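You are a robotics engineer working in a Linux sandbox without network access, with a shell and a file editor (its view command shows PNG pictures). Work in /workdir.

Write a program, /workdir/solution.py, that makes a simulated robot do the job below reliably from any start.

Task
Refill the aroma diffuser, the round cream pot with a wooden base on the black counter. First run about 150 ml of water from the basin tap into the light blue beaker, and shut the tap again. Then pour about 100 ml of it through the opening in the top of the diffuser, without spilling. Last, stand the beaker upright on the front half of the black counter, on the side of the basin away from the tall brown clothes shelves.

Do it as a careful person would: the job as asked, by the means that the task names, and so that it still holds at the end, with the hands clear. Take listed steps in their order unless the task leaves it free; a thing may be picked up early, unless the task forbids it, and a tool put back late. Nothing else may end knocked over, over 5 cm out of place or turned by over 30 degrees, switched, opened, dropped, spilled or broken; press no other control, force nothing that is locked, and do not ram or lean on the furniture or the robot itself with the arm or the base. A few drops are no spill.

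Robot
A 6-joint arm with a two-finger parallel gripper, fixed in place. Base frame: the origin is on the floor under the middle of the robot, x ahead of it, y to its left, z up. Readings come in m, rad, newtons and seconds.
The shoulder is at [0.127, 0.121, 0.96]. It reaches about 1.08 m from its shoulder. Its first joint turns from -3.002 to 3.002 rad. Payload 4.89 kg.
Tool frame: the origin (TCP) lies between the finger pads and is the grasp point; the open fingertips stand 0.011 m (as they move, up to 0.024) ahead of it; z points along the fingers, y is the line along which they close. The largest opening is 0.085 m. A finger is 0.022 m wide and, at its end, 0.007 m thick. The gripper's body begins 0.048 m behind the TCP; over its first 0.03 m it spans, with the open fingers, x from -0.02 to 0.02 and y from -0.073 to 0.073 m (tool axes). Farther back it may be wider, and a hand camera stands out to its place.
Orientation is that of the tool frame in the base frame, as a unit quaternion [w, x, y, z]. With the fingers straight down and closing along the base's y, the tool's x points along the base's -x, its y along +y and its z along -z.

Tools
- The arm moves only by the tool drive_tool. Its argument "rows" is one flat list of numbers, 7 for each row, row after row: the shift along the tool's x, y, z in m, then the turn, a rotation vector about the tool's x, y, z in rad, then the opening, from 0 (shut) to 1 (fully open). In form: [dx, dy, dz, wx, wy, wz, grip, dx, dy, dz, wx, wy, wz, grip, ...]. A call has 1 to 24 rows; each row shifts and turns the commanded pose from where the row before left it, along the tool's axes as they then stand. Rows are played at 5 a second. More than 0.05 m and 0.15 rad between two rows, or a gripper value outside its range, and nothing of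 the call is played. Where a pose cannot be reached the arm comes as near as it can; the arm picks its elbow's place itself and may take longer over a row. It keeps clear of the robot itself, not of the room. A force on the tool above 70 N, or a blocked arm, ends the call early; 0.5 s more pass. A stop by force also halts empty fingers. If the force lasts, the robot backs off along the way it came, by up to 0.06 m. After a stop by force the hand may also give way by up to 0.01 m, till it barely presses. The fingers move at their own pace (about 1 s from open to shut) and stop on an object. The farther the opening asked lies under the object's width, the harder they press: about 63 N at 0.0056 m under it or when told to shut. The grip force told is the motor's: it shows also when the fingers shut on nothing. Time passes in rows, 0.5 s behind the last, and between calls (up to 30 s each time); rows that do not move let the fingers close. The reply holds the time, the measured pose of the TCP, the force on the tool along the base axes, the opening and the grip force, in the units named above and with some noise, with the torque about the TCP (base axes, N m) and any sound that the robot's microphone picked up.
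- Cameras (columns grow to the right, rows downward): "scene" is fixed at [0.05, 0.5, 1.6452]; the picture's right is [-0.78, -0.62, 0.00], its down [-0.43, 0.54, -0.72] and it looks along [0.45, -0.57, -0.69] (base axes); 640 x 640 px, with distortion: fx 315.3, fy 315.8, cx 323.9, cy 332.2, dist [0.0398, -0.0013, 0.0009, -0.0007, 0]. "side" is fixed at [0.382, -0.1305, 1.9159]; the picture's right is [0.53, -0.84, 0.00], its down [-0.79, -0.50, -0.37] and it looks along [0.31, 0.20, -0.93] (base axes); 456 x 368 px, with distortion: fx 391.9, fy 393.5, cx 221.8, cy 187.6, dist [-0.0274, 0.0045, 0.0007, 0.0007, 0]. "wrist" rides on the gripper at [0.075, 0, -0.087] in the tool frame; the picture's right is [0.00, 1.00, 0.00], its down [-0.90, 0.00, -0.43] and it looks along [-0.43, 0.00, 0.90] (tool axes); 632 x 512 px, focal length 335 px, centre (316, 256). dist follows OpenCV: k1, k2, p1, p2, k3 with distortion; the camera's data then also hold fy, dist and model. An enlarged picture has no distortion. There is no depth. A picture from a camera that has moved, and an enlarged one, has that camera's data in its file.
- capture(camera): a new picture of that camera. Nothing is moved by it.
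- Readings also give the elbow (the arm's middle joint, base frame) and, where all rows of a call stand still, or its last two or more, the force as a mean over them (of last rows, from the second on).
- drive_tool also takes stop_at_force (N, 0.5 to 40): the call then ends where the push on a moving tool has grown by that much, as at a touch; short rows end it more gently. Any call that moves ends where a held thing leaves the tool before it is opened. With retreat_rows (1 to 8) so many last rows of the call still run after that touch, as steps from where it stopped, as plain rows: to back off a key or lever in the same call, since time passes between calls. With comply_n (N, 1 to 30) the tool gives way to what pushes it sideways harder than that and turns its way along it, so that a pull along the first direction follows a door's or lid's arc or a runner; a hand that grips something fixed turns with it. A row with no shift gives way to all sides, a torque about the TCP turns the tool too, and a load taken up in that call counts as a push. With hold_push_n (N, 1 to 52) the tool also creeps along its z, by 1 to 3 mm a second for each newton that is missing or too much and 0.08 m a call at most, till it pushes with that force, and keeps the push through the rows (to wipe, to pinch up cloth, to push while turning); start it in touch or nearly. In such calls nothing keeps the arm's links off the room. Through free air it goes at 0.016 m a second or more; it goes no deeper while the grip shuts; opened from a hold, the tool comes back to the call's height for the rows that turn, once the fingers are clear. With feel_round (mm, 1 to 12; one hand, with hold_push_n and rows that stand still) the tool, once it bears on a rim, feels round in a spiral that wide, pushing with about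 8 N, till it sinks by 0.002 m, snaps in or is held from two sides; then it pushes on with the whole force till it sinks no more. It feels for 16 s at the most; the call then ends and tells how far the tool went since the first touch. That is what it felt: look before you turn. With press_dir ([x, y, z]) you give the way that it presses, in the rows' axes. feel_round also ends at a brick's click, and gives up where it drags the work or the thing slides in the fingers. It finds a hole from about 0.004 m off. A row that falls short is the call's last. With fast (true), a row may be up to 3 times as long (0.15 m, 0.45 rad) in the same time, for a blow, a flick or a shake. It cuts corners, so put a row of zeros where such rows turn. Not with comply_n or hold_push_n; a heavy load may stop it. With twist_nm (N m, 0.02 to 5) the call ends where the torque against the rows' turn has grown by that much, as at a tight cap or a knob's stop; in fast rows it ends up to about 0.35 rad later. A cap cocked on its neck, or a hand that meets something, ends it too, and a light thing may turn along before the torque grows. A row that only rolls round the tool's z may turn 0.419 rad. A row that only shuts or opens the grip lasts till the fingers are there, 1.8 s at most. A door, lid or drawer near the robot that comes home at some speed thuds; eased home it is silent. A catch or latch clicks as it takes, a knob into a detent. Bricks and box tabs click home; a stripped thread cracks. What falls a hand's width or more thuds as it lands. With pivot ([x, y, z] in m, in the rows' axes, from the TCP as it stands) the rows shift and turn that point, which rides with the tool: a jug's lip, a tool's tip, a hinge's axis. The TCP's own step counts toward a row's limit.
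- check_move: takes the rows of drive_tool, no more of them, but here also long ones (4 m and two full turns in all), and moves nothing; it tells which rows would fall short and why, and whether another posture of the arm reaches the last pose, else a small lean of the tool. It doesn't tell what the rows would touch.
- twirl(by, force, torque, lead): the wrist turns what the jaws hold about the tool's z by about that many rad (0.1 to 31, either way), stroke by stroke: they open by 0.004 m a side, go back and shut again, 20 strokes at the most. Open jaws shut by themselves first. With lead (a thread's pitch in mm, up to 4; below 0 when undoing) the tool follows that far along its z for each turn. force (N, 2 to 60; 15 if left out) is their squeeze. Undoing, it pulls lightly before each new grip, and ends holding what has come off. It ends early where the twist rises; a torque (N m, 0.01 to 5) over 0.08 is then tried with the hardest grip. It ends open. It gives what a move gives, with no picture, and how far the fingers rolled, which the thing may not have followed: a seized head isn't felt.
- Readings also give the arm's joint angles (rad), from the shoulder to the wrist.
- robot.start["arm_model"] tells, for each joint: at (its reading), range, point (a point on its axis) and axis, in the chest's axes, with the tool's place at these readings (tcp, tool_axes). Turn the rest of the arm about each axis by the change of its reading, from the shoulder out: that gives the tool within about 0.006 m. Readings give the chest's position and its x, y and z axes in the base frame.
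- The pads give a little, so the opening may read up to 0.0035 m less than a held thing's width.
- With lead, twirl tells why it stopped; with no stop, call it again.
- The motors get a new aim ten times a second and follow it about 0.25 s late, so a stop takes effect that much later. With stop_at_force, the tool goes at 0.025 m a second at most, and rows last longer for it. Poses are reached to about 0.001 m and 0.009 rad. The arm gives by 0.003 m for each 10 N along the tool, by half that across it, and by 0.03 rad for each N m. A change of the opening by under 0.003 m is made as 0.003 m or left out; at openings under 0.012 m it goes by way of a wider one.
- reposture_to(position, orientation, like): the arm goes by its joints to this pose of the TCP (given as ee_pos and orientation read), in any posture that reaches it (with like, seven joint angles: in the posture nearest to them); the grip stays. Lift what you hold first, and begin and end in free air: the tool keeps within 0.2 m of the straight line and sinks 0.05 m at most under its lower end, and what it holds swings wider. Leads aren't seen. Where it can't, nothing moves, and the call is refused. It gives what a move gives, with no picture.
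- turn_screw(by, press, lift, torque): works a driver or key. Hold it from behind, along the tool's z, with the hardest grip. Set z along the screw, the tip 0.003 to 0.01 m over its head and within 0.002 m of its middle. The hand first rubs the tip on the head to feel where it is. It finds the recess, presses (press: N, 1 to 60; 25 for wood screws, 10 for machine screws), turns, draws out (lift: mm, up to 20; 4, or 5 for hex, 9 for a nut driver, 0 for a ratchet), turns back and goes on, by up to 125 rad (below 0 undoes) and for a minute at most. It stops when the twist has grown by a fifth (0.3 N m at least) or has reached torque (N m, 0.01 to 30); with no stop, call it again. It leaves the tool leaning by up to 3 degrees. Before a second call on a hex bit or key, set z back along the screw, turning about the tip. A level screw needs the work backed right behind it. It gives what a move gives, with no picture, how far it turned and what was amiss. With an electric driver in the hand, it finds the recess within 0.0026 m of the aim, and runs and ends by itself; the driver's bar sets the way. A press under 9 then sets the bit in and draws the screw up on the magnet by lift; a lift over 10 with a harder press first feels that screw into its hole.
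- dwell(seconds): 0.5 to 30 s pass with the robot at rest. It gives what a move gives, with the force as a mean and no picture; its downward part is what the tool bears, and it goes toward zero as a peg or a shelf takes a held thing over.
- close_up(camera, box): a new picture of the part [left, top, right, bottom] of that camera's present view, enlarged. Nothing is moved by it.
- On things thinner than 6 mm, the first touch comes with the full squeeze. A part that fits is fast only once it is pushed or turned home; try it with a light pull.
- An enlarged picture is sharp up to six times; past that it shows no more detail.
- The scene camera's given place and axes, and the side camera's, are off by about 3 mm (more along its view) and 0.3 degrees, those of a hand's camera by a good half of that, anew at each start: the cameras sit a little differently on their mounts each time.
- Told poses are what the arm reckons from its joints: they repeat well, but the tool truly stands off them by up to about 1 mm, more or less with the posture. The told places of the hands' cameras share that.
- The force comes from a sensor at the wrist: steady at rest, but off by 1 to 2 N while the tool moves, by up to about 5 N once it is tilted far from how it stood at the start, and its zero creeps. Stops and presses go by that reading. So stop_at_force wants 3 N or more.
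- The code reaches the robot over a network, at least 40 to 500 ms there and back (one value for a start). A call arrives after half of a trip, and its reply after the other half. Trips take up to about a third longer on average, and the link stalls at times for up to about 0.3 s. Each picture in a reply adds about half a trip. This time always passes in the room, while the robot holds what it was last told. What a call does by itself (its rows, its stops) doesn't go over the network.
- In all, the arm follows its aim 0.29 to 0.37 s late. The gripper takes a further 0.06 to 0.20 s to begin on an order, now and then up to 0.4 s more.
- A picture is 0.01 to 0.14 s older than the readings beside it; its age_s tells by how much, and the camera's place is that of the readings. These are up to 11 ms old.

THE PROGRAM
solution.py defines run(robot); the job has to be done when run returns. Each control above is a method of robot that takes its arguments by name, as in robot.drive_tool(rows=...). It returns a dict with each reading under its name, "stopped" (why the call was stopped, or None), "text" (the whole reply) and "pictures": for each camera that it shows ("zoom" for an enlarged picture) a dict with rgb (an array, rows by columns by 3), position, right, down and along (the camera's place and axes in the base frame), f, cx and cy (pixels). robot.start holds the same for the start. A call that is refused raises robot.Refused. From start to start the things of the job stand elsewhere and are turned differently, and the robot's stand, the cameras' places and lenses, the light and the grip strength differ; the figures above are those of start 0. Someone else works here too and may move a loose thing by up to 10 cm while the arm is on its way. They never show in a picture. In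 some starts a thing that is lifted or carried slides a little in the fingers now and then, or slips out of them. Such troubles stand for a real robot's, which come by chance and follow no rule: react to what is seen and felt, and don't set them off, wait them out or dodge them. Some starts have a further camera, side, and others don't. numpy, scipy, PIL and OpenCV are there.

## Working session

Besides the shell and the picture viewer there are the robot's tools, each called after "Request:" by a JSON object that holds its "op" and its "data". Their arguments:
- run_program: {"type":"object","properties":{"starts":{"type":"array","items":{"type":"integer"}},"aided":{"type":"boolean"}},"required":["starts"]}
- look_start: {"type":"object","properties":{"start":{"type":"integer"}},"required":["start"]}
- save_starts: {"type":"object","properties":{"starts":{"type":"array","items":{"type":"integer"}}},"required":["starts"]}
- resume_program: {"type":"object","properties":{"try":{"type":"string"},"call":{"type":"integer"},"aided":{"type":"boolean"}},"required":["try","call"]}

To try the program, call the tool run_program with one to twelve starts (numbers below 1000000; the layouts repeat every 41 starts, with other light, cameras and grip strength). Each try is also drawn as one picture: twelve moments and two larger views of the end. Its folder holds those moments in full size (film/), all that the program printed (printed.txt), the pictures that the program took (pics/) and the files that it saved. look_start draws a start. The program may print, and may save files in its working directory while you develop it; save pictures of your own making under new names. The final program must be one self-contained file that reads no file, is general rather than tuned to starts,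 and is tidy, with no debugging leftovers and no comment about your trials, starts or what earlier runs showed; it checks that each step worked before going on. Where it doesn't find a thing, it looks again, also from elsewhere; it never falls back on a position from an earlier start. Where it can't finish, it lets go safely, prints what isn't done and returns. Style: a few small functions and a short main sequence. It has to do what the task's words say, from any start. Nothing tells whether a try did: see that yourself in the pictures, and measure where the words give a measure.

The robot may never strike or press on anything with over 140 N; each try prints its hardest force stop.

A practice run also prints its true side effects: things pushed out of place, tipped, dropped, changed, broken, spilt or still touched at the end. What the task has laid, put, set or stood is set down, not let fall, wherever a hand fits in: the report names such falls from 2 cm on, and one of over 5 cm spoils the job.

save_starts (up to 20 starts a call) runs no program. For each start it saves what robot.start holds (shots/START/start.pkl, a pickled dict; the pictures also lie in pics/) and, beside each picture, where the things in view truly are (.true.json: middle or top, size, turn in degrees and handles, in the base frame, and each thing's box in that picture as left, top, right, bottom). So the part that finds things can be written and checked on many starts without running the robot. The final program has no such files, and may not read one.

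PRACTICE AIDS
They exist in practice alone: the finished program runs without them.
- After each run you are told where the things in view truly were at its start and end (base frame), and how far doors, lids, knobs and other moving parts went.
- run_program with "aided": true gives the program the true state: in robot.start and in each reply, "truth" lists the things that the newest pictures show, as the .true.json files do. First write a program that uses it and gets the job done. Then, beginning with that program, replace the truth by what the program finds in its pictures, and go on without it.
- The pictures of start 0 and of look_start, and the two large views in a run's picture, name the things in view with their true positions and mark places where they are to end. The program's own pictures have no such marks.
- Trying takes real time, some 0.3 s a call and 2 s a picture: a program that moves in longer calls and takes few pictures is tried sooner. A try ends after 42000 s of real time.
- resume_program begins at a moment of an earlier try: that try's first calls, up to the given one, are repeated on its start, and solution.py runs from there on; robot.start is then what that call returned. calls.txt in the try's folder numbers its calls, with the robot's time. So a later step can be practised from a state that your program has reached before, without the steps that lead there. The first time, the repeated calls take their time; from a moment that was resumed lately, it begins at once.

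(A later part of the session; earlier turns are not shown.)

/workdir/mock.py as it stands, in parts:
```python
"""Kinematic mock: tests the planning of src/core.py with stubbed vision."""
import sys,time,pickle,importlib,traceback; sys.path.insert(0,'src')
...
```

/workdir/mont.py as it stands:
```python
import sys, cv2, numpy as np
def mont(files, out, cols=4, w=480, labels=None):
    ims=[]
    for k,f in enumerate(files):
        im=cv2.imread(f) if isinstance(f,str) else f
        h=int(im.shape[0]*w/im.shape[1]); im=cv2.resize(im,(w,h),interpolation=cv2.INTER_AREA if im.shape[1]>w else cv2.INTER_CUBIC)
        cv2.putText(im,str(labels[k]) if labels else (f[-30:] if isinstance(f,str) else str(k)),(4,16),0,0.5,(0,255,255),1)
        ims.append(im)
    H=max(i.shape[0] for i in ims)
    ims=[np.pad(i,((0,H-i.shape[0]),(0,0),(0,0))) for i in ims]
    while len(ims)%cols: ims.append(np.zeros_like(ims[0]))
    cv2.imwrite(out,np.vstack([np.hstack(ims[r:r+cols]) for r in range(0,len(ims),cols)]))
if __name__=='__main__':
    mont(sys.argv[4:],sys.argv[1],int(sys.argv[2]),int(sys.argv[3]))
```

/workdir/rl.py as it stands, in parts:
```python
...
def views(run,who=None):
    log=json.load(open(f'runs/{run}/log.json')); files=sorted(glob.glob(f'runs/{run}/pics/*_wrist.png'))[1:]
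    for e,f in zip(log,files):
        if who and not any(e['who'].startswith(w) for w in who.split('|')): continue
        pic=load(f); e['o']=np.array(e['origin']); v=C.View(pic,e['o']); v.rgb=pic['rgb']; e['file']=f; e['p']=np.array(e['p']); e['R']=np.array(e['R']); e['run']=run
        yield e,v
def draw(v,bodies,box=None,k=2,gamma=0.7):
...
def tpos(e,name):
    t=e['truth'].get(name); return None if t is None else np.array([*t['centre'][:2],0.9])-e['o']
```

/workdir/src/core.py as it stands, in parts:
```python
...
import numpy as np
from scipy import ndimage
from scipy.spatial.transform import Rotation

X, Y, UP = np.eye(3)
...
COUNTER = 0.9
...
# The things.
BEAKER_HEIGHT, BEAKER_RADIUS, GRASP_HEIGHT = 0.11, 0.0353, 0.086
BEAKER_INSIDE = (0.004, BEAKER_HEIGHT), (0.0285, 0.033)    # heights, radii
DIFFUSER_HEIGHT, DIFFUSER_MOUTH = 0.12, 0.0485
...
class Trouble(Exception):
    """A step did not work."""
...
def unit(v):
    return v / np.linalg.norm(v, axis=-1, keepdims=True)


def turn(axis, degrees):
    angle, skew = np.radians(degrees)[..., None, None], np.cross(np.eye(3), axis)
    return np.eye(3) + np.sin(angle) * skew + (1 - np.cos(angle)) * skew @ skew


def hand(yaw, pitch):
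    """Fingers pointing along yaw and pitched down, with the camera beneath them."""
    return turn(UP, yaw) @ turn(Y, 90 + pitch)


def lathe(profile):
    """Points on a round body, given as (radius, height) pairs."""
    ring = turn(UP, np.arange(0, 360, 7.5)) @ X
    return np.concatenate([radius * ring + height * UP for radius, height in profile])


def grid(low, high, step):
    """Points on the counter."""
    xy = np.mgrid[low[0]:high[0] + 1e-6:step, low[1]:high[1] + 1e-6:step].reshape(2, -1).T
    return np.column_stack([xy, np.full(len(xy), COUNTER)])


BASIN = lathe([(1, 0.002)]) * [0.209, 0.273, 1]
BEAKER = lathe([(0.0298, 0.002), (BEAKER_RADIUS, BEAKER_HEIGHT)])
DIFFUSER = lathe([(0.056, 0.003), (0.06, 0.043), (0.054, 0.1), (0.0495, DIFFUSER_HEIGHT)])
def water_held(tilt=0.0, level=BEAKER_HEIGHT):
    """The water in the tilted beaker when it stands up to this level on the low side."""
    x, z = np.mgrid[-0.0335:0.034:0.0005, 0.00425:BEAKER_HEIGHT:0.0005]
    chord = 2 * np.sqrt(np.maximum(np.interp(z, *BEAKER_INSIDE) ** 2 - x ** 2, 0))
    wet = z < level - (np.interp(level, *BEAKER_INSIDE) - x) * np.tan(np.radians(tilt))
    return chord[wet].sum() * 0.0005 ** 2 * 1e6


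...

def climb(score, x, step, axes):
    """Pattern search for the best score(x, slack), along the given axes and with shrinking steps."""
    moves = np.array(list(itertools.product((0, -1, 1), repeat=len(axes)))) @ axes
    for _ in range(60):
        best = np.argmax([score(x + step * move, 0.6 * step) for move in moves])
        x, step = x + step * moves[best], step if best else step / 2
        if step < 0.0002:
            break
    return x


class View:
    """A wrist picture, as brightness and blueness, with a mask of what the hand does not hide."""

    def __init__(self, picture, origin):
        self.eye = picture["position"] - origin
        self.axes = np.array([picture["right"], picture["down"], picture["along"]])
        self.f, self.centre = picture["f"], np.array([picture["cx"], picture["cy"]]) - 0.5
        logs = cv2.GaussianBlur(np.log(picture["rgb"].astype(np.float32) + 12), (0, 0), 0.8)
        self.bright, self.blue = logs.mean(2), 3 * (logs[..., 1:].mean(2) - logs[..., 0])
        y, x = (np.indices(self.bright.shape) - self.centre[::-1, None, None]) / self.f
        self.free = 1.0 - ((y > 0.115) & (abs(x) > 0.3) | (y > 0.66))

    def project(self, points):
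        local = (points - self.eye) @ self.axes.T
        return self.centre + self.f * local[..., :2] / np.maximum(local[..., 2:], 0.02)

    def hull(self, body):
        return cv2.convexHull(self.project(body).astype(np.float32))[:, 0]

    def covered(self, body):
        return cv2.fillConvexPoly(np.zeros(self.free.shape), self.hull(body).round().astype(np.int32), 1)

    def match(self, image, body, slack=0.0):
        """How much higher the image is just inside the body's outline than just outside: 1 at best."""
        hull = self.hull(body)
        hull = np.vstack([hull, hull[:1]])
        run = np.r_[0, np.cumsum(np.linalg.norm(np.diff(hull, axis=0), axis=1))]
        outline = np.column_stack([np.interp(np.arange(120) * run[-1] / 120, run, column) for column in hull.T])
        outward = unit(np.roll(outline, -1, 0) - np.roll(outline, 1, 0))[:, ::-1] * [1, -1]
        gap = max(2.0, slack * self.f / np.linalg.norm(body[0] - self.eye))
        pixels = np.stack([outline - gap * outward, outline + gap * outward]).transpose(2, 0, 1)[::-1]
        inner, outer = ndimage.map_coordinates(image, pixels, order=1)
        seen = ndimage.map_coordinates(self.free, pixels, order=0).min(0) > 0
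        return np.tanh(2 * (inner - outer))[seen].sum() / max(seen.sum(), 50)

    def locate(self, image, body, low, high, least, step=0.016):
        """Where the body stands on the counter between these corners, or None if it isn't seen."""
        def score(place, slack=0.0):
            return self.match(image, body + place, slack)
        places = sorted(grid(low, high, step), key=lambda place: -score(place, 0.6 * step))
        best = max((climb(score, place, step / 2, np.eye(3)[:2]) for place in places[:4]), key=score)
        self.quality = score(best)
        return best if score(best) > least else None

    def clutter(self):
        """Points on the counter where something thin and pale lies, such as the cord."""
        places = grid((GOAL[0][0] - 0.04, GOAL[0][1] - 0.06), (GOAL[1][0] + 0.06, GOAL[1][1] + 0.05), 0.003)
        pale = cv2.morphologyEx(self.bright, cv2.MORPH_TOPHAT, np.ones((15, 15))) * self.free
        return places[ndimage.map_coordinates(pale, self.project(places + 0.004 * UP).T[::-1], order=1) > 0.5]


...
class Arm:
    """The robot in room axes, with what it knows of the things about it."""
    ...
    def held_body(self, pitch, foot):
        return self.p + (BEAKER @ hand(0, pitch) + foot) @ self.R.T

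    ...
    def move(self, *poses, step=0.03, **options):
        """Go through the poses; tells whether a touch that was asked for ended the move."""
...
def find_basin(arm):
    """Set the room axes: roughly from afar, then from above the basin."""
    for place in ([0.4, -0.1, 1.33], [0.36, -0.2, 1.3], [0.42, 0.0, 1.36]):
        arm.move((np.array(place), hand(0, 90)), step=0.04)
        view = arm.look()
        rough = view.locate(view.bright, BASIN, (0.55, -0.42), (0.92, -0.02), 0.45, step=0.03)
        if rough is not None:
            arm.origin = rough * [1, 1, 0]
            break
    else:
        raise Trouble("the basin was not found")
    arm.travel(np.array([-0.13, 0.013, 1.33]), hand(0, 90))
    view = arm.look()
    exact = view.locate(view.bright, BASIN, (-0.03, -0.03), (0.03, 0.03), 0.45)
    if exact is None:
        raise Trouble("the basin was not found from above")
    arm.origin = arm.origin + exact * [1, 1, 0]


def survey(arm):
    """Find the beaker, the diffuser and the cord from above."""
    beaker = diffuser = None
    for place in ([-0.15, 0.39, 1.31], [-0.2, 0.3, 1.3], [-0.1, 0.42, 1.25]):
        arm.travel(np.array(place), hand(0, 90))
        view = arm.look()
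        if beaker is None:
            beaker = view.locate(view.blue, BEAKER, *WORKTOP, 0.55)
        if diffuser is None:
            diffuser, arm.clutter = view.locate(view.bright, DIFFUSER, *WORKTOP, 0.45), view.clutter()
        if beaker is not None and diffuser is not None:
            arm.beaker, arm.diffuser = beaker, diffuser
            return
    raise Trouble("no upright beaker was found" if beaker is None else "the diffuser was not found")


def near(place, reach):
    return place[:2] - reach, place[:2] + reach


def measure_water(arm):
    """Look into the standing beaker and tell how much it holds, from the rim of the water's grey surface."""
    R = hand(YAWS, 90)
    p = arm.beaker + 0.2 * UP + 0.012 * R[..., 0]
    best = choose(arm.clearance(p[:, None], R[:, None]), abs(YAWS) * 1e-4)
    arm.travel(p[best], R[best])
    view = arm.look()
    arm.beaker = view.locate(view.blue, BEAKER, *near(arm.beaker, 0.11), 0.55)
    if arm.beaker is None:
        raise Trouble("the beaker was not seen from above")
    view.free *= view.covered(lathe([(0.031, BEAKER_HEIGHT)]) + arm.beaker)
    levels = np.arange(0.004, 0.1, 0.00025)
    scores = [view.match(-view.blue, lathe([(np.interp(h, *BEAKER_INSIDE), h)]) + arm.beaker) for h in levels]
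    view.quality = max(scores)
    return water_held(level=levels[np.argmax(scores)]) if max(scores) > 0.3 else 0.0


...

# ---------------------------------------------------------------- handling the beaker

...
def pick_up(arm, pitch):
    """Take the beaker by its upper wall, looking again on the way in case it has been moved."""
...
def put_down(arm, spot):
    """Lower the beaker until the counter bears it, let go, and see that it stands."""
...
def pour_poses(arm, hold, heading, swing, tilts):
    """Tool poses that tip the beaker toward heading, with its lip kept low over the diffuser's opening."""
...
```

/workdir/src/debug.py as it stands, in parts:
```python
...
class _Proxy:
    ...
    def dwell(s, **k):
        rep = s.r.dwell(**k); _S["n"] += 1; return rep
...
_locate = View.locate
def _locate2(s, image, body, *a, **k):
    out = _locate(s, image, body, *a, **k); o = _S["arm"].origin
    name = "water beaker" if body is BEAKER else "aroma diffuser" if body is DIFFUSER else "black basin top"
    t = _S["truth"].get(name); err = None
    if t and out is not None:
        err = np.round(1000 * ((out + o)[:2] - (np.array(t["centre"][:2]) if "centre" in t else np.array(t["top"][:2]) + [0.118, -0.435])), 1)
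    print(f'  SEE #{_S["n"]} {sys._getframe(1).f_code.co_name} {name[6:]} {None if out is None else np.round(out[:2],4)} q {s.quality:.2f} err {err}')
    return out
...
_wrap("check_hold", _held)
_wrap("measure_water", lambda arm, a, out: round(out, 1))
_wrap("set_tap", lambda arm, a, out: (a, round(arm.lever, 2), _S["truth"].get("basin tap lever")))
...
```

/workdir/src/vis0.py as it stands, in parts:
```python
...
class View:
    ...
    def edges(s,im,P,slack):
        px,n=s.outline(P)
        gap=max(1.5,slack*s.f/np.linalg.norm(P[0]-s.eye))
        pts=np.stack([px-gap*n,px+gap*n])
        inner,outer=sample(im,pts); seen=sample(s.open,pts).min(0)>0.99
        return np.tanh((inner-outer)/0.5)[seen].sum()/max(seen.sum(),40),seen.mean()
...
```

```bash
cd /workdir && python3 - <<'E'
import re
s=open('src/core.py').read()
a=s.index('def climb(score'); b=s.index('    def clutter(self):')
s=s[:a]+'''class View:
    """A wrist picture, as brightness, blueness and creaminess, with a mask of what the hand does not hide."""

    def __init__(self, picture, origin):
        self.eye = picture["position"] - origin
        self.axes = np.array([picture["right"], picture["down"], picture["along"]])
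        self.f, self.centre = picture["f"], np.array([picture["cx"], picture["cy"]]) - 0.5
        logs = cv2.GaussianBlur(np.log(picture["rgb"].astype(np.float32) + 12), (0, 0), 0.8)
        self.bright, self.blue = logs.mean(2), 3 * (logs[..., 1:].mean(2) - logs[..., 0])
        self.cream = self.bright - 0.5 * self.blue
        y, x = (np.indices(self.bright.shape) - self.centre[::-1, None, None]) / self.f
        self.free = 1.0 - ((y > 0.115) & (abs(x) > 0.3) | (y > 0.66))

    def project(self, points):
        local = (points - self.eye) @ self.axes.T
        return self.centre + self.f * local[..., :2] / np.maximum(local[..., 2:], 0.02)

    def hull(self, body):
        return cv2.convexHull(self.project(body).astype(np.float32))[:, 0]

    def covered(self, body):
        return cv2.fillConvexPoly(np.zeros(self.free.shape), self.hull(body).round().astype(np.int32), 1)

    def match(self, body, image=None, slack=0.0):
        """How much higher the image is inside the body's outline than outside it, 1 at best.

        Without an image, any sharp change of colour along the outline counts.
        """
        hull = self.hull(body)
        hull = np.vstack([hull, hull[:1]])
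        run = np.r_[0, np.cumsum(np.linalg.norm(np.diff(hull, axis=0), axis=1))]
        outline = np.column_stack([np.interp(np.arange(160) * run[-1] / 160, run, column) for column in hull.T])
        outward = unit(np.roll(outline, -1, 0) - np.roll(outline, 1, 0))[:, ::-1] * [1, -1]
        gap = max(1.2, slack * self.f / np.linalg.norm(body[0] - self.eye))
        pixels = np.stack([outline - gap * outward, outline + gap * outward]).transpose(2, 0, 1)[::-1]
        seen = ndimage.map_coordinates(self.free, pixels, order=0).min(0) > 0

        def drop(values):
            return np.subtract(*ndimage.map_coordinates(values, pixels, order=1))
        contrast = np.hypot(drop(self.bright), drop(self.blue) / 2) if image is None else drop(image)
        return np.tanh(2 * contrast[seen]).sum() / max(seen.sum(), 60)

    def fit(self, shape, image, x, reach):
        """Adjust x until shape(x) fits: by the image first, then by edges. x[2] is a height, best left at 0."""
        for step, colour in ((reach, image), (reach / 2, image), (0.001, None), (0.0004, None)):
            simplex = x + step * np.vstack([0 * x, np.eye(len(x))])
            x = minimize(lambda x: (x[2] / 0.015) ** 2 - self.match(shape(x), colour, 0.8 * step), x,
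                         method="Nelder-Mead", options=dict(initial_simplex=simplex, xatol=1e-4, fatol=1e-3)).x
        return x, (self.match(shape(x), image, 0.003) + self.match(shape(x))) / 2

    def locate(self, body, image, low, high, least, step=0.016):
        """Where the body stands on the counter between these corners, or None if it isn't seen."""
        places = sorted(grid(low, high, step), key=lambda place: -self.match(body + place, image, 0.6 * step))
        fits = [self.fit(lambda x: body + x + COUNTER * UP, image, place * [1, 1, 0], step / 2) for place in places[:4]]
        self.best, self.quality = max(fits, key=lambda fit: fit[1])
        return np.array([*self.best[:2], COUNTER]) if self.quality > least else None

'''+s[b:]
s=s.replace('from scipy import ndimage\n','from scipy import ndimage\nfrom scipy.optimize import minimize\n')
s=s.replace('view.locate(view.bright, BASIN,','view.locate(BASIN, view.bright,').replace('view.locate(view.blue, BEAKER,','view.locate(BEAKER, view.blue,').replace('view.locate(view.bright, DIFFUSER,','view.locate(DIFFUSER, view.cream,')
s=s.replace('0.11, 0.0353, 0.086','0.11, 0.0357, 0.086').replace('lathe([(0.0298, 0.002)','lathe([(0.0297, 0.002)').replace('(0.004, BEAKER_HEIGHT), (0.0285, 0.033)','(0.004, BEAKER_HEIGHT), (0.0278, 0.0335)')
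a=s.index('    view.free *= view.covered(lathe([(0.031'); b=s.index('# ---------------------------------------------------------------- handling')
s=s[:a]+'''    foot = view.best + COUNTER * UP
    view.free *= view.covered(lathe([(0.031, BEAKER_HEIGHT)]) + foot)
    levels = np.arange(0.004, 0.1, 0.00025)
    scores = [view.match(lathe([(np.interp(h, *BEAKER_INSIDE), h)]) + foot, -view.blue) for h in levels]
    arm.level_log = levels[np.argmax(scores)], max(scores)
    return water_held(level=levels[np.argmax(scores)]) if max(scores) > 0.25 else 0.0


def check_hold(arm):
    """See how the beaker sits in the fingers now."""
    view, (pitch, foot) = arm.look(), arm.held
    middle = foot + 0.06 * UP @ hand(0, pitch)

    def hold(x):
        upright = hand(0, pitch + 1000 * x[2])
        return pitch + 1000 * x[2], middle + (x[[0, 1, 3]] - 0.06 * UP) @ upright
    fits = [view.fit(lambda x: arm.held_body(*hold(x)), view.blue, np.zeros(4), reach) for reach in (0.003, 0.012)]
    best, view.quality = max(fits, key=lambda fit: fit[1])
    if view.quality < 0.4:
        raise Trouble("the beaker is not seen in the fingers")
    arm.held = hold(best * [1, 0, 1, 1])
    return view


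'''+s[b:]
open('src/core.py','w').write(s)
d=open('src/debug.py').read()
d=d.replace('def _locate2(s, image, body, *a, **k):\n    out = _locate(s, image, body,','def _locate2(s, body, image, *a, **k):\n    out = _locate(s, body, image,').replace("q {s.quality:.2f} err {err}","z {1000*s.best[2]:.1f} q {s.quality:.2f} err {err}")
d=d.replace('lambda arm, a, out: round(out, 1))','lambda arm, a, out: (round(float(out), 1), np.round(arm.level_log, 4)))')
open('src/debug.py','w').write(d)
E
cat > t5.py <<'E'
from rl import *
import sys
class A(C.Arm):
    def __init__(s,e,v): s.e,s.v=e,v; s.held=e['held'] and (e['held'][0],np.array(e['held'][1]))
    p=property(lambda s:s.e['p']); R=property(lambda s:s.e['R'])
    def look(s): return s.v
rng=np.random.default_rng(0)
for run in sys.argv[1:]:
    print(run)
    for e,v in views(run):
        w=e['who'].split('<')[0]; s=''
        def loc(body,im,T,lo,hi,**k):
            x=v.locate(body,im,lo,hi,0,**k); return f' err {((x-T)[:2]*1000).round(1)} z {v.best[2]*1000:.1f} q {v.quality:.2f}'
        B,D=tpos(e,'water beaker'),tpos(e,'aroma diffuser')
        if w=='survey': s=loc(C.BEAKER,v.blue,B,*C.WORKTOP)+' | D'+loc(C.DIFFUSER,v.cream,D,*C.WORKTOP)
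        elif w in('pick_up','put_down','measure_water'): s=loc(C.BEAKER,v.blue,B,*C.near(B+rng.uniform(-.004,.004,3),0.016))
        elif w=='check_hold':
            a=A(e,v); C.check_hold(a); s=f' pitch {a.held[0]:.1f} foot {(C.hand(0,a.held[0])@a.held[1]*1000).round(1)} q {v.quality:.2f}'
            if 'sight' in e['who']:
                v.free*=1-cv2.dilate(v.covered(a.held_body(*a.held)),np.ones((15,15))); s+=' | D'+loc(C.DIFFUSER,v.cream,D,*C.near(D,.112))
        if s: print(' ',e['n'],w,s)
E
python3 t5.py 012_start2 012_start11 012_start1 | head -75
```

```text
012_start2
  6 survey  err [ 3.2 -0.9] z -0.5 q 0.80 | D err [-0.7  1. ] z 1.5 q 0.83
  19 pick_up  err [-0.   0.8] z 1.0 q 0.92
  21 pick_up  err [1.1 0.9] z -0.4 q 0.90
  24 check_hold  pitch 55.3 foot [  2.5   0.  -86.3] q 0.87
  27 check_hold  pitch 56.0 foot [  2.2   0.  -86.7] q 0.72
  41 check_hold  pitch 55.8 foot [  2.1   0.  -86.3] q 0.92
  46 put_down  err [0.6 1. ] z 1.0 q 0.92
  59 measure_water  err [1.  1.1] z 0.9 q 0.94
  61 survey  err [1.5 0.5] z 1.1 q 0.86 | D err [-1.5  0.4] z 1.6 q 0.83
  64 pick_up  err [0.8 0.9] z -0.3 q 0.87
  66 pick_up  err [1.1 1.2] z -0.0 q 0.82
  69 check_hold  pitch 34.9 foot [  1.9   0.  -86.3] q 0.82
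  71 check_hold  pitch 36.2 foot [  0.4   0.  -85.1] q 0.83 | D err [-3.5 -2.2] z 2.6 q 0.46
  73 check_hold  pitch 35.9 foot [  1.9   0.  -86. ] q 0.86 | D err [-0.6 -1.8] z 1.2 q 0.52
  78 check_hold  pitch 35.6 foot [  2.6   0.  -86.3] q 0.85
  81 check_hold  pitch 34.7 foot [  2.2   0.  -86.2] q 0.86
  86 put_down  err [1. 1.] z -0.1 q 0.86
  88 measure_water  err [1.2 1. ] z 0.9 q 0.94
  90 survey  err [1.3 1.4] z 0.7 q 0.81 | D err [-1.   1.2] z 1.4 q 0.82
012_start11
  6 survey  err [1.9 0.4] z 0.4 q 0.91 | D err [ 0.7 -0.4] z 0.9 q 0.68
  20 pick_up  err [-0.  -0.7] z 1.1 q 0.92
  22 pick_up  err [ 0.1 -1. ] z 0.4 q 0.87
  25 check_hold  pitch 55.4 foot [  1.4   0.  -84.1] q 0.89
  28 check_hold  pitch 55.6 foot [  2.4   0.  -85.5] q 0.73
  42 check_hold  pitch 55.0 foot [  1.3   0.  -84.8] q 0.91
  47 put_down  err [ 0.9 -1.8] z 1.2 q 0.91
  60 measure_water  err [ 1.1 -0.5] z 0.9 q 0.96
  62 survey  err [ 1.9 -0.4] z 0.6 q 0.89 | D err [ 0.9 -0.8] z 0.8 q 0.67
  65 pick_up  err [ 0.5 -2.8] z 1.2 q 0.89
  67 pick_up  err [ 1.  -1.9] z -0.0 q 0.85
  70 check_hold  pitch 35.8 foot [  0.3   0.  -85.6] q 0.82
  72 check_hold  pitch 35.8 foot [  0.7   0.  -85.2] q 0.71 | D err [-3.2 -3.7] z 2.2 q 0.71
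  74 check_hold  pitch 36.0 foot [  1.1   0.  -85.7] q 0.85 | D err [-0.9 -1.2] z 1.1 q 0.51
  79 check_hold  pitch 36.1 foot [  1.2   0.  -85.7] q 0.84
  82 check_hold  pitch 36.1 foot [ -0.7   0.  -84.1] q 0.84
  87 put_down  err [ 0.2 -0.6] z -0.0 q 0.86
  89 measure_water  err [1.  0.2] z 1.1 q 0.95
  91 survey  err [1.2 0. ] z 0.6 q 0.89 | D err [ 0.6 -1. ] z 0.9 q 0.67
012_start1
  6 survey  err [-1.8 -0.8] z -0.0 q 0.88 | D err [-4.8 -1.6] z 0.4 q 0.74
  20 pick_up  err [-1.1 -0.1] z -1.3 q 0.90
  22 pick_up  err [-1.1  0.6] z -1.7 q 0.89
  25 check_hold  pitch 54.7 foot [  2.8   0.  -87.5] q 0.86
  28 check_hold  pitch 53.8 foot [  3.5   0.  -88.3] q 0.72
  43 check_hold  pitch 55.3 foot [  1.5   0.  -88.5] q 0.85
  48 put_down  err [-1.7  1. ] z -1.2 q 0.92
  61 measure_water  err [-2.6  0.9] z -0.7 q 0.95
  63 survey  err [-2.4  0.3] z 0.2 q 0.86 | D err [-4.9 -1.7] z 0.5 q 0.76
  66 pick_up  err [-0.6  0.9] z -2.0 q 0.79
  68 pick_up  err [-0.2  1.3] z -2.0 q 0.75
  72 survey  err [-2.3  0.9] z 0.1 q 0.84 | D err [-4.9 -1.2] z 0.4 q 0.75
  74 pick_up  err [-0.3  1.3] z -1.9 q 0.78
  76 pick_up  err [0.1 1.3] z -2.0 q 0.74
  80 survey  err [-2.2  0.5] z 0.1 q 0.86 | D err [-4.8 -1.8] z 0.5 q 0.76
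  82 pick_up  err [-0.4  1.2] z -1.9 q 0.78
  84 pick_up  err [-0.1  1.3] z -2.0 q 0.75
  88 survey  err [-2.3  0.4] z 0.2 q 0.86 | D err [-5.  -1.9] z 0.5 q 0.76
  90 pick_up  err [-0.2  1.1] z -2.1 q 0.78
  92 pick_up  err [-0.1  1.3] z -2.0 q 0.75
  96 survey  err [-2.6  0.4] z 0.2 q 0.86 | D err [-5.4 -1.9] z 0.4 q 0.77
  98 pick_up  err [-0.5  1.1] z -2.1 q 0.77
  100 pick_up  err [0.  1.3] z -1.8 q 0.74
```

```bash
cd /workdir && cat > src/cal.py <<'E'

def run(robot):
    robot = _Proxy(robot)
    arm = Arm(robot)
    arm.origin = np.array([0.7286, -0.2229, 0]); arm.diffuser = np.array([0.0205, 0.3713, 0.9])
    arm.beaker = arm.p * [1, 1, 0] + [0.012, 0, 0.9]
    measure_water(arm)
    robot.r.close_up(camera="wrist", box=[216, 150, 416, 350])
    spot = arm.beaker
    pick_up(arm, 35)
    real = arm.diffuser
    arm.diffuser = np.array([-0.2, 0.3, 0.86])
    ps = pour_poses(arm, arm.held, 0.0, 0.0, np.r_[0, 20, 40, 60, 70, 80, 87])
    arm.move(*zip(*ps))
    arm.move((arm.p + 0.03 * UP, turn(Y, 25) @ arm.R))
    robot.dwell(seconds=8)
    arm.move((arm.p, turn(Y, -25) @ arm.R), *list(zip(*ps))[::-1])
    arm.diffuser = real
    put_down(arm, spot)
    measure_water(arm)
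    robot.r.close_up(camera="wrist", box=[216, 150, 416, 350])
E
cat src/core.py src/debug.py src/cal.py > solution.py
```

```text
(no output)
```

Request:
{"op": "resume_program", "data": {"try": "012_start2", "call": 58, "aided": true}}

```text
start 2: the program ran to its end; ended at 160 s after 26 calls; force stops 0; side effects: spilled 164 ml or g; something was spilt; picture: runs/013_start2/film.png
truly, at the start (base frame, m): water beaker middle [0.569, 0.224, 0.955], turned 56.0 degrees; aroma diffuser middle [0.75, 0.147, 0.96], turned 76.0 degrees; black basin top top [0.61, 0.21, 0.9], turned -90.0 degrees; crumpled trousers middle [0.222, -0.538, 1.09], turned 180.0 degrees; crumpled t-shirt middle [0.195, -0.539, 1.465], turned 180.0 degrees
truly, at the end (base frame, m): water beaker middle [0.513, 0.204, 0.955], turned 54.0 degrees; aroma diffuser middle [0.75, 0.147, 0.96], turned 76.0 degrees; black basin top top [0.61, 0.21, 0.9], turned -90.0 degrees; aroma diffuser cord middle [0.713, 0.22, 0.915]; second pink conditioner bottle cap middle [0.505, 0.306, 0.722], turned to -0.0 degrees (shut 0.0, open 150.0); shower hose middle [0.698, 0.526, 1.217]; aroma diffuser plug middle [0.878, 0.25, 0.921], turned -91.0 degrees; mouthwash bottle middle [0.905, 0.055, 1.05], turned -115.0 degrees
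truly, parts that move: basin tap lever turns from 0 (shut) to 26 (open) degrees: -0 at the start, -0 to 4.9 on the way, 0 at the end; bin flap turns from 0 (shut) to 80 (open) degrees: 74 at the start, 74 to 74 on the way, 74 at the end; second pink conditioner bottle cap turns from 0 (shut) to 150 (open) degrees: -0 at the start, -0 to -0 on the way, -0 at the end
#1 move<travel<measure_water rows 1 p [-0.2305  0.4259  1.0997] F [-0.1, -0.7, 0.0] w 0.0851 0.0 t 108.9  
  SEE #2 measure_water beaker [-0.2155  0.4259] z 0.8 q 0.94 err [1.1 1. ]
  MEASURE_WATER #2 (181.6, array([0.07 , 0.822]))
#3 grip<pick_up<run rows 1 p [-0.2305  0.4259  1.0997] F [-0.3, -0.6, -0.3] w 0.0851 0.1 t 111.2  
#4 move<travel<pick_up rows 8 p [-0.2896  0.4249  1.0681] F [-2.2, -1.1, 0.3] w 0.0851 0.0 t 113.8  
  SEE #5 pick_up beaker [-0.2156  0.426 ] z -0.2 q 0.87 err [1.  1.1]
#6 move<pick_up<run rows 7 p [-0.2159  0.4264  0.9858] F [-3.1, -1.2, 0.2] w 0.0851 0.1 t 116.8  
  SEE #7 pick_up beaker [-0.2153  0.4258] z -0.1 q 0.79 err [1.3 0.9]
#8 grip<pick_up<run rows 1 p [-0.2161  0.4264  0.9858] F [-2.1, -1.2, 0.3] w 0.0692 51.4 t 119.0  
#9 move<pick_up<run rows 8 p [-0.2152  0.4253  1.1357] F [-3.4, -1.6, -2.4] w 0.0692 51.2 t 121.6  
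  CHECK_HOLD #10 ('pitch 34.3 foot [  1.6   0.  -85.8] q 0.81 tilt 0.7', (array([ 0.6, -0.6, -0.1]), 0))
#11 move<run<<module> rows 19 p [-0.2182  0.3     1.024 ] F [0.7, 0.0, 0.2] w 0.0692 60.9 t 127.8  
#12 move<run<<module> rows 4 p [-0.2184  0.2995  1.0537] F [2.6, 0.7, -0.2] w 0.0692 60.3 t 129.5  
#14 move<run<<module> rows 19 p [-0.2294  0.3003  1.0736] F [-3.1, -0.8, -1.3] w 0.0688 60.2 t 143.1  
#15 move<travel<put_down rows 5 p [-0.2177  0.4263  1.1361] F [-2.0, -0.9, -0.1] w 0.0688 60.2 t 145.1  
#16 move<put_down<run rows 7 p [-0.2166  0.4252  1.0158] F [-2.7, -1.0, 0.1] w 0.0688 59.7 t 147.5  
  CHECK_HOLD #17 ('pitch 35.3 foot [  1.    0.  -85.9] q 0.85 tilt 1.3', (array([ 0.7,  0.2, -0. ]), 1))
#18 move<put_down<run rows 2 p [-0.217   0.4258  1.0005] F [-2.8, -1.2, 0.3] w 0.0688 59.9 t 149.5  
#19 move<put_down<run rows 8 p [-0.216   0.4264  0.986 ] F [-2.7, -0.4, 2.5] w 0.0688 60.2 t 151.5 stopped in row 7: the force on the tool changed by as much as was asked; the commanded pose now lies on the row's line, as far along as the tool got 
#20 grip<put_down<run rows 1 p [-0.216   0.4264  0.986 ] F [-2.5, 0.0, 0.5] w 0.0851 0.0 t 153.1  
#21 move<put_down<run rows 6 p [-0.2891  0.4253  1.0674] F [-3.1, -0.3, 0.1] w 0.0851 0.0 t 155.2  
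  SEE #22 put_down beaker [-0.215   0.4276] z -0.5 q 0.85 err [0.6 0.7]
#23 move<travel<measure_water rows 8 p [-0.2267  0.4277  1.1004] F [-0.1, -0.2, -0.5] w 0.0851 0.1 t 158.6  
  SEE #24 measure_water beaker [-0.2151  0.4277] z 0.8 q 0.88 err [0.5 0.8]
  MEASURE_WATER #24 (18.5, array([0.0113, 0.4506]))
```

Request:
{"op": "resume_program", "data": {"try": "012_start2", "call": 87, "aided": true}}

```text
start 2: the program ran to its end; ended at 212 s after 26 calls; force stops 0; side effects: spilled 99 ml or g; something was spilt; picture: runs/014_start2/film.png
truly, at the start (base frame, m): water beaker middle [0.569, 0.224, 0.955], turned 56.0 degrees; aroma diffuser middle [0.75, 0.147, 0.96], turned 76.0 degrees; black basin top top [0.61, 0.21, 0.9], turned -90.0 degrees; crumpled trousers middle [0.222, -0.538, 1.09], turned 180.0 degrees; crumpled t-shirt middle [0.195, -0.539, 1.465], turned 180.0 degrees
truly, at the end (base frame, m): water beaker middle [0.573, 0.183, 0.955], turned 54.0 degrees; aroma diffuser middle [0.75, 0.147, 0.96], turned 76.0 degrees; black basin top top [0.61, 0.21, 0.9], turned -90.0 degrees; aroma diffuser cord middle [0.713, 0.22, 0.915]; aroma diffuser plug middle [0.878, 0.25, 0.921], turned -91.0 degrees; mouthwash bottle middle [0.905, 0.055, 1.05], turned -115.0 degrees; shower hose middle [0.698, 0.526, 1.217]; second pink conditioner bottle cap middle [0.505, 0.306, 0.722], turned to -0.0 degrees (shut 0.0, open 150.0); travel shampoo bottle middle [0.85, 0.113, 1.431], turned -90.0 degrees; fabric box middle [0.575, 0.2, 0.692], turned -90.0 degrees; aftershave bottle middle [0.83, 0.076, 1.454], turned -110.0 degrees
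truly, parts that move: second pink conditioner bottle cap turns from 0 (shut) to 150 (open) degrees: -0 at the start, -0 to -0 on the way, -0 at the end; basin tap lever turns from 0 (shut) to 26 (open) degrees: 0 at the start, 0 to 0 on the way, 0 at the end
#1 move<travel<measure_water rows 1 p [-0.1681  0.4063  1.0994] F [-0.9, -0.3, -0.3] w 0.0847 0.0 t 161.2  
  SEE #2 measure_water beaker [-0.1545  0.4062] z 0.9 q 0.94 err [1.1 1.3]
  MEASURE_WATER #2 (113.3, array([0.047 , 0.9027]))
#3 grip<pick_up<run rows 1 p [-0.1681  0.4063  1.0995] F [-0.8, -0.3, -0.2] w 0.0847 0.1 t 163.8  
#4 move<travel<pick_up rows 8 p [-0.2272  0.406   1.0672] F [-2.5, -0.8, -0.1] w 0.0847 0.0 t 166.4  
  SEE #5 pick_up beaker [-0.1547  0.406 ] z -0.2 q 0.86 err [0.9 1.1]
#6 move<pick_up<run rows 7 p [-0.1549  0.4059  0.9856] F [-3.0, -0.6, 0.6] w 0.0847 0.1 t 169.4  
  SEE #7 pick_up beaker [-0.1542  0.406 ] z -0.1 q 0.78 err [1.4 1.1]
#8 grip<pick_up<run rows 1 p [-0.155   0.4059  0.986 ] F [-2.4, -0.4, 1.6] w 0.0692 52.8 t 171.6  
#9 move<pick_up<run rows 8 p [-0.1541  0.4057  1.1356] F [-2.4, -0.7, -2.3] w 0.0692 52.9 t 174.2  
  CHECK_HOLD #10 ('pitch 34.6 foot [  1.    0.  -85.6] q 0.80 tilt 0.4', (array([ 0.3, -0.3,  0. ]), 0))
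#11 move<run<<module> rows 19 p [-0.2178  0.3004  1.0238] F [1.5, 0.7, -0.7] w 0.0692 50.7 t 179.9  
#12 move<run<<module> rows 4 p [-0.2178  0.2999  1.0533] F [2.4, 1.0, -0.4] w 0.0692 62.2 t 181.7  
#14 move<run<<module> rows 19 p [-0.2291  0.3     1.0735] F [-2.9, 0.1, -0.6] w 0.0692 61.9 t 195.2  
#15 move<travel<put_down rows 5 p [-0.1554  0.4068  1.1354] F [-3.2, -0.9, -0.6] w 0.0692 61.9 t 197.1  
#16 move<put_down<run rows 6 p [-0.1547  0.4064  1.0159] F [-2.7, -0.7, -0.4] w 0.0692 61.9 t 199.3  
  CHECK_HOLD #17 ('pitch 34.9 foot [  1.   0. -86.] q 0.85 tilt 0.6', (array([ 1.2,  0.3, -0.1]), 1))
#18 move<put_down<run rows 2 p [-0.1553  0.4058  1.0004] F [-2.6, -0.7, -1.1] w 0.0692 61.6 t 201.7  
#19 move<put_down<run rows 8 p [-0.1554  0.4058  0.9862] F [-2.8, -0.6, 0.7] w 0.0692 61.9 t 203.7 stopped in row 6: the force on the tool changed by as much as was asked; the commanded pose now lies on the row's line, as far along as the tool got 
#20 grip<put_down<run rows 1 p [-0.1554  0.4058  0.9862] F [-2.9, 0.0, -0.6] w 0.0851 0.1 t 205.3  
#21 move<put_down<run rows 6 p [-0.2288  0.4056  1.0672] F [-2.6, -1.1, -0.2] w 0.0851 0.0 t 207.4  
  SEE #22 put_down beaker [-0.1545  0.4064] z -0.1 q 0.85 err [1.1 0.5]
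#23 move<travel<measure_water rows 8 p [-0.1659  0.4067  1.1   ] F [-0.6, -0.9, -0.3] w 0.0851 0.1 t 210.7  
  SEE #24 measure_water beaker [-0.1546  0.4066] z 0.7 q 0.89 err [1.  0.7]
  MEASURE_WATER #24 (9.8, array([0.0078, 0.3722]))
```

```bash
cd /workdir && sed -i 's/(0.004, BEAKER_HEIGHT), (0.0278, 0.0335)/(0.0097, BEAKER_HEIGHT), (0.028, 0.0335)/; s/0.00425:BEAKER_HEIGHT:0.0005/0.01:BEAKER_HEIGHT:0.0005/' src/core.py && python3 - <<'E'
from rl import *
print([(h,round(C.water_held(level=h),1)) for h in (0.0407,0.047,0.0636,0.07)],[(t,round(C.water_held(t))) for t in (50,55,59,65,68.6,70,72.6,75,78,80,83)])
ims=[];lab=[]
for run in ('012_start2','012_start11','012_start1'):
    for e,v in views(run,'set_tap'):
        ims.append(draw(v,[],(236,10,396,330),2,1)); lab.append(run[9:]+' '+str(e['n']))
mont(ims,'view/a.png',6,320,lab)
E
```

```text
[(0.0407, np.float64(81.1)), (0.047, np.float64(97.9)), (0.0636, np.float64(147.6)), (0.07, np.float64(167.4))] [(50, 171), (55, 148), (59, 126), (65, 90), (68.6, 70), (70, 62), (72.6, 49), (75, 37), (78, 24), (80, 17), (83, 7)]
```

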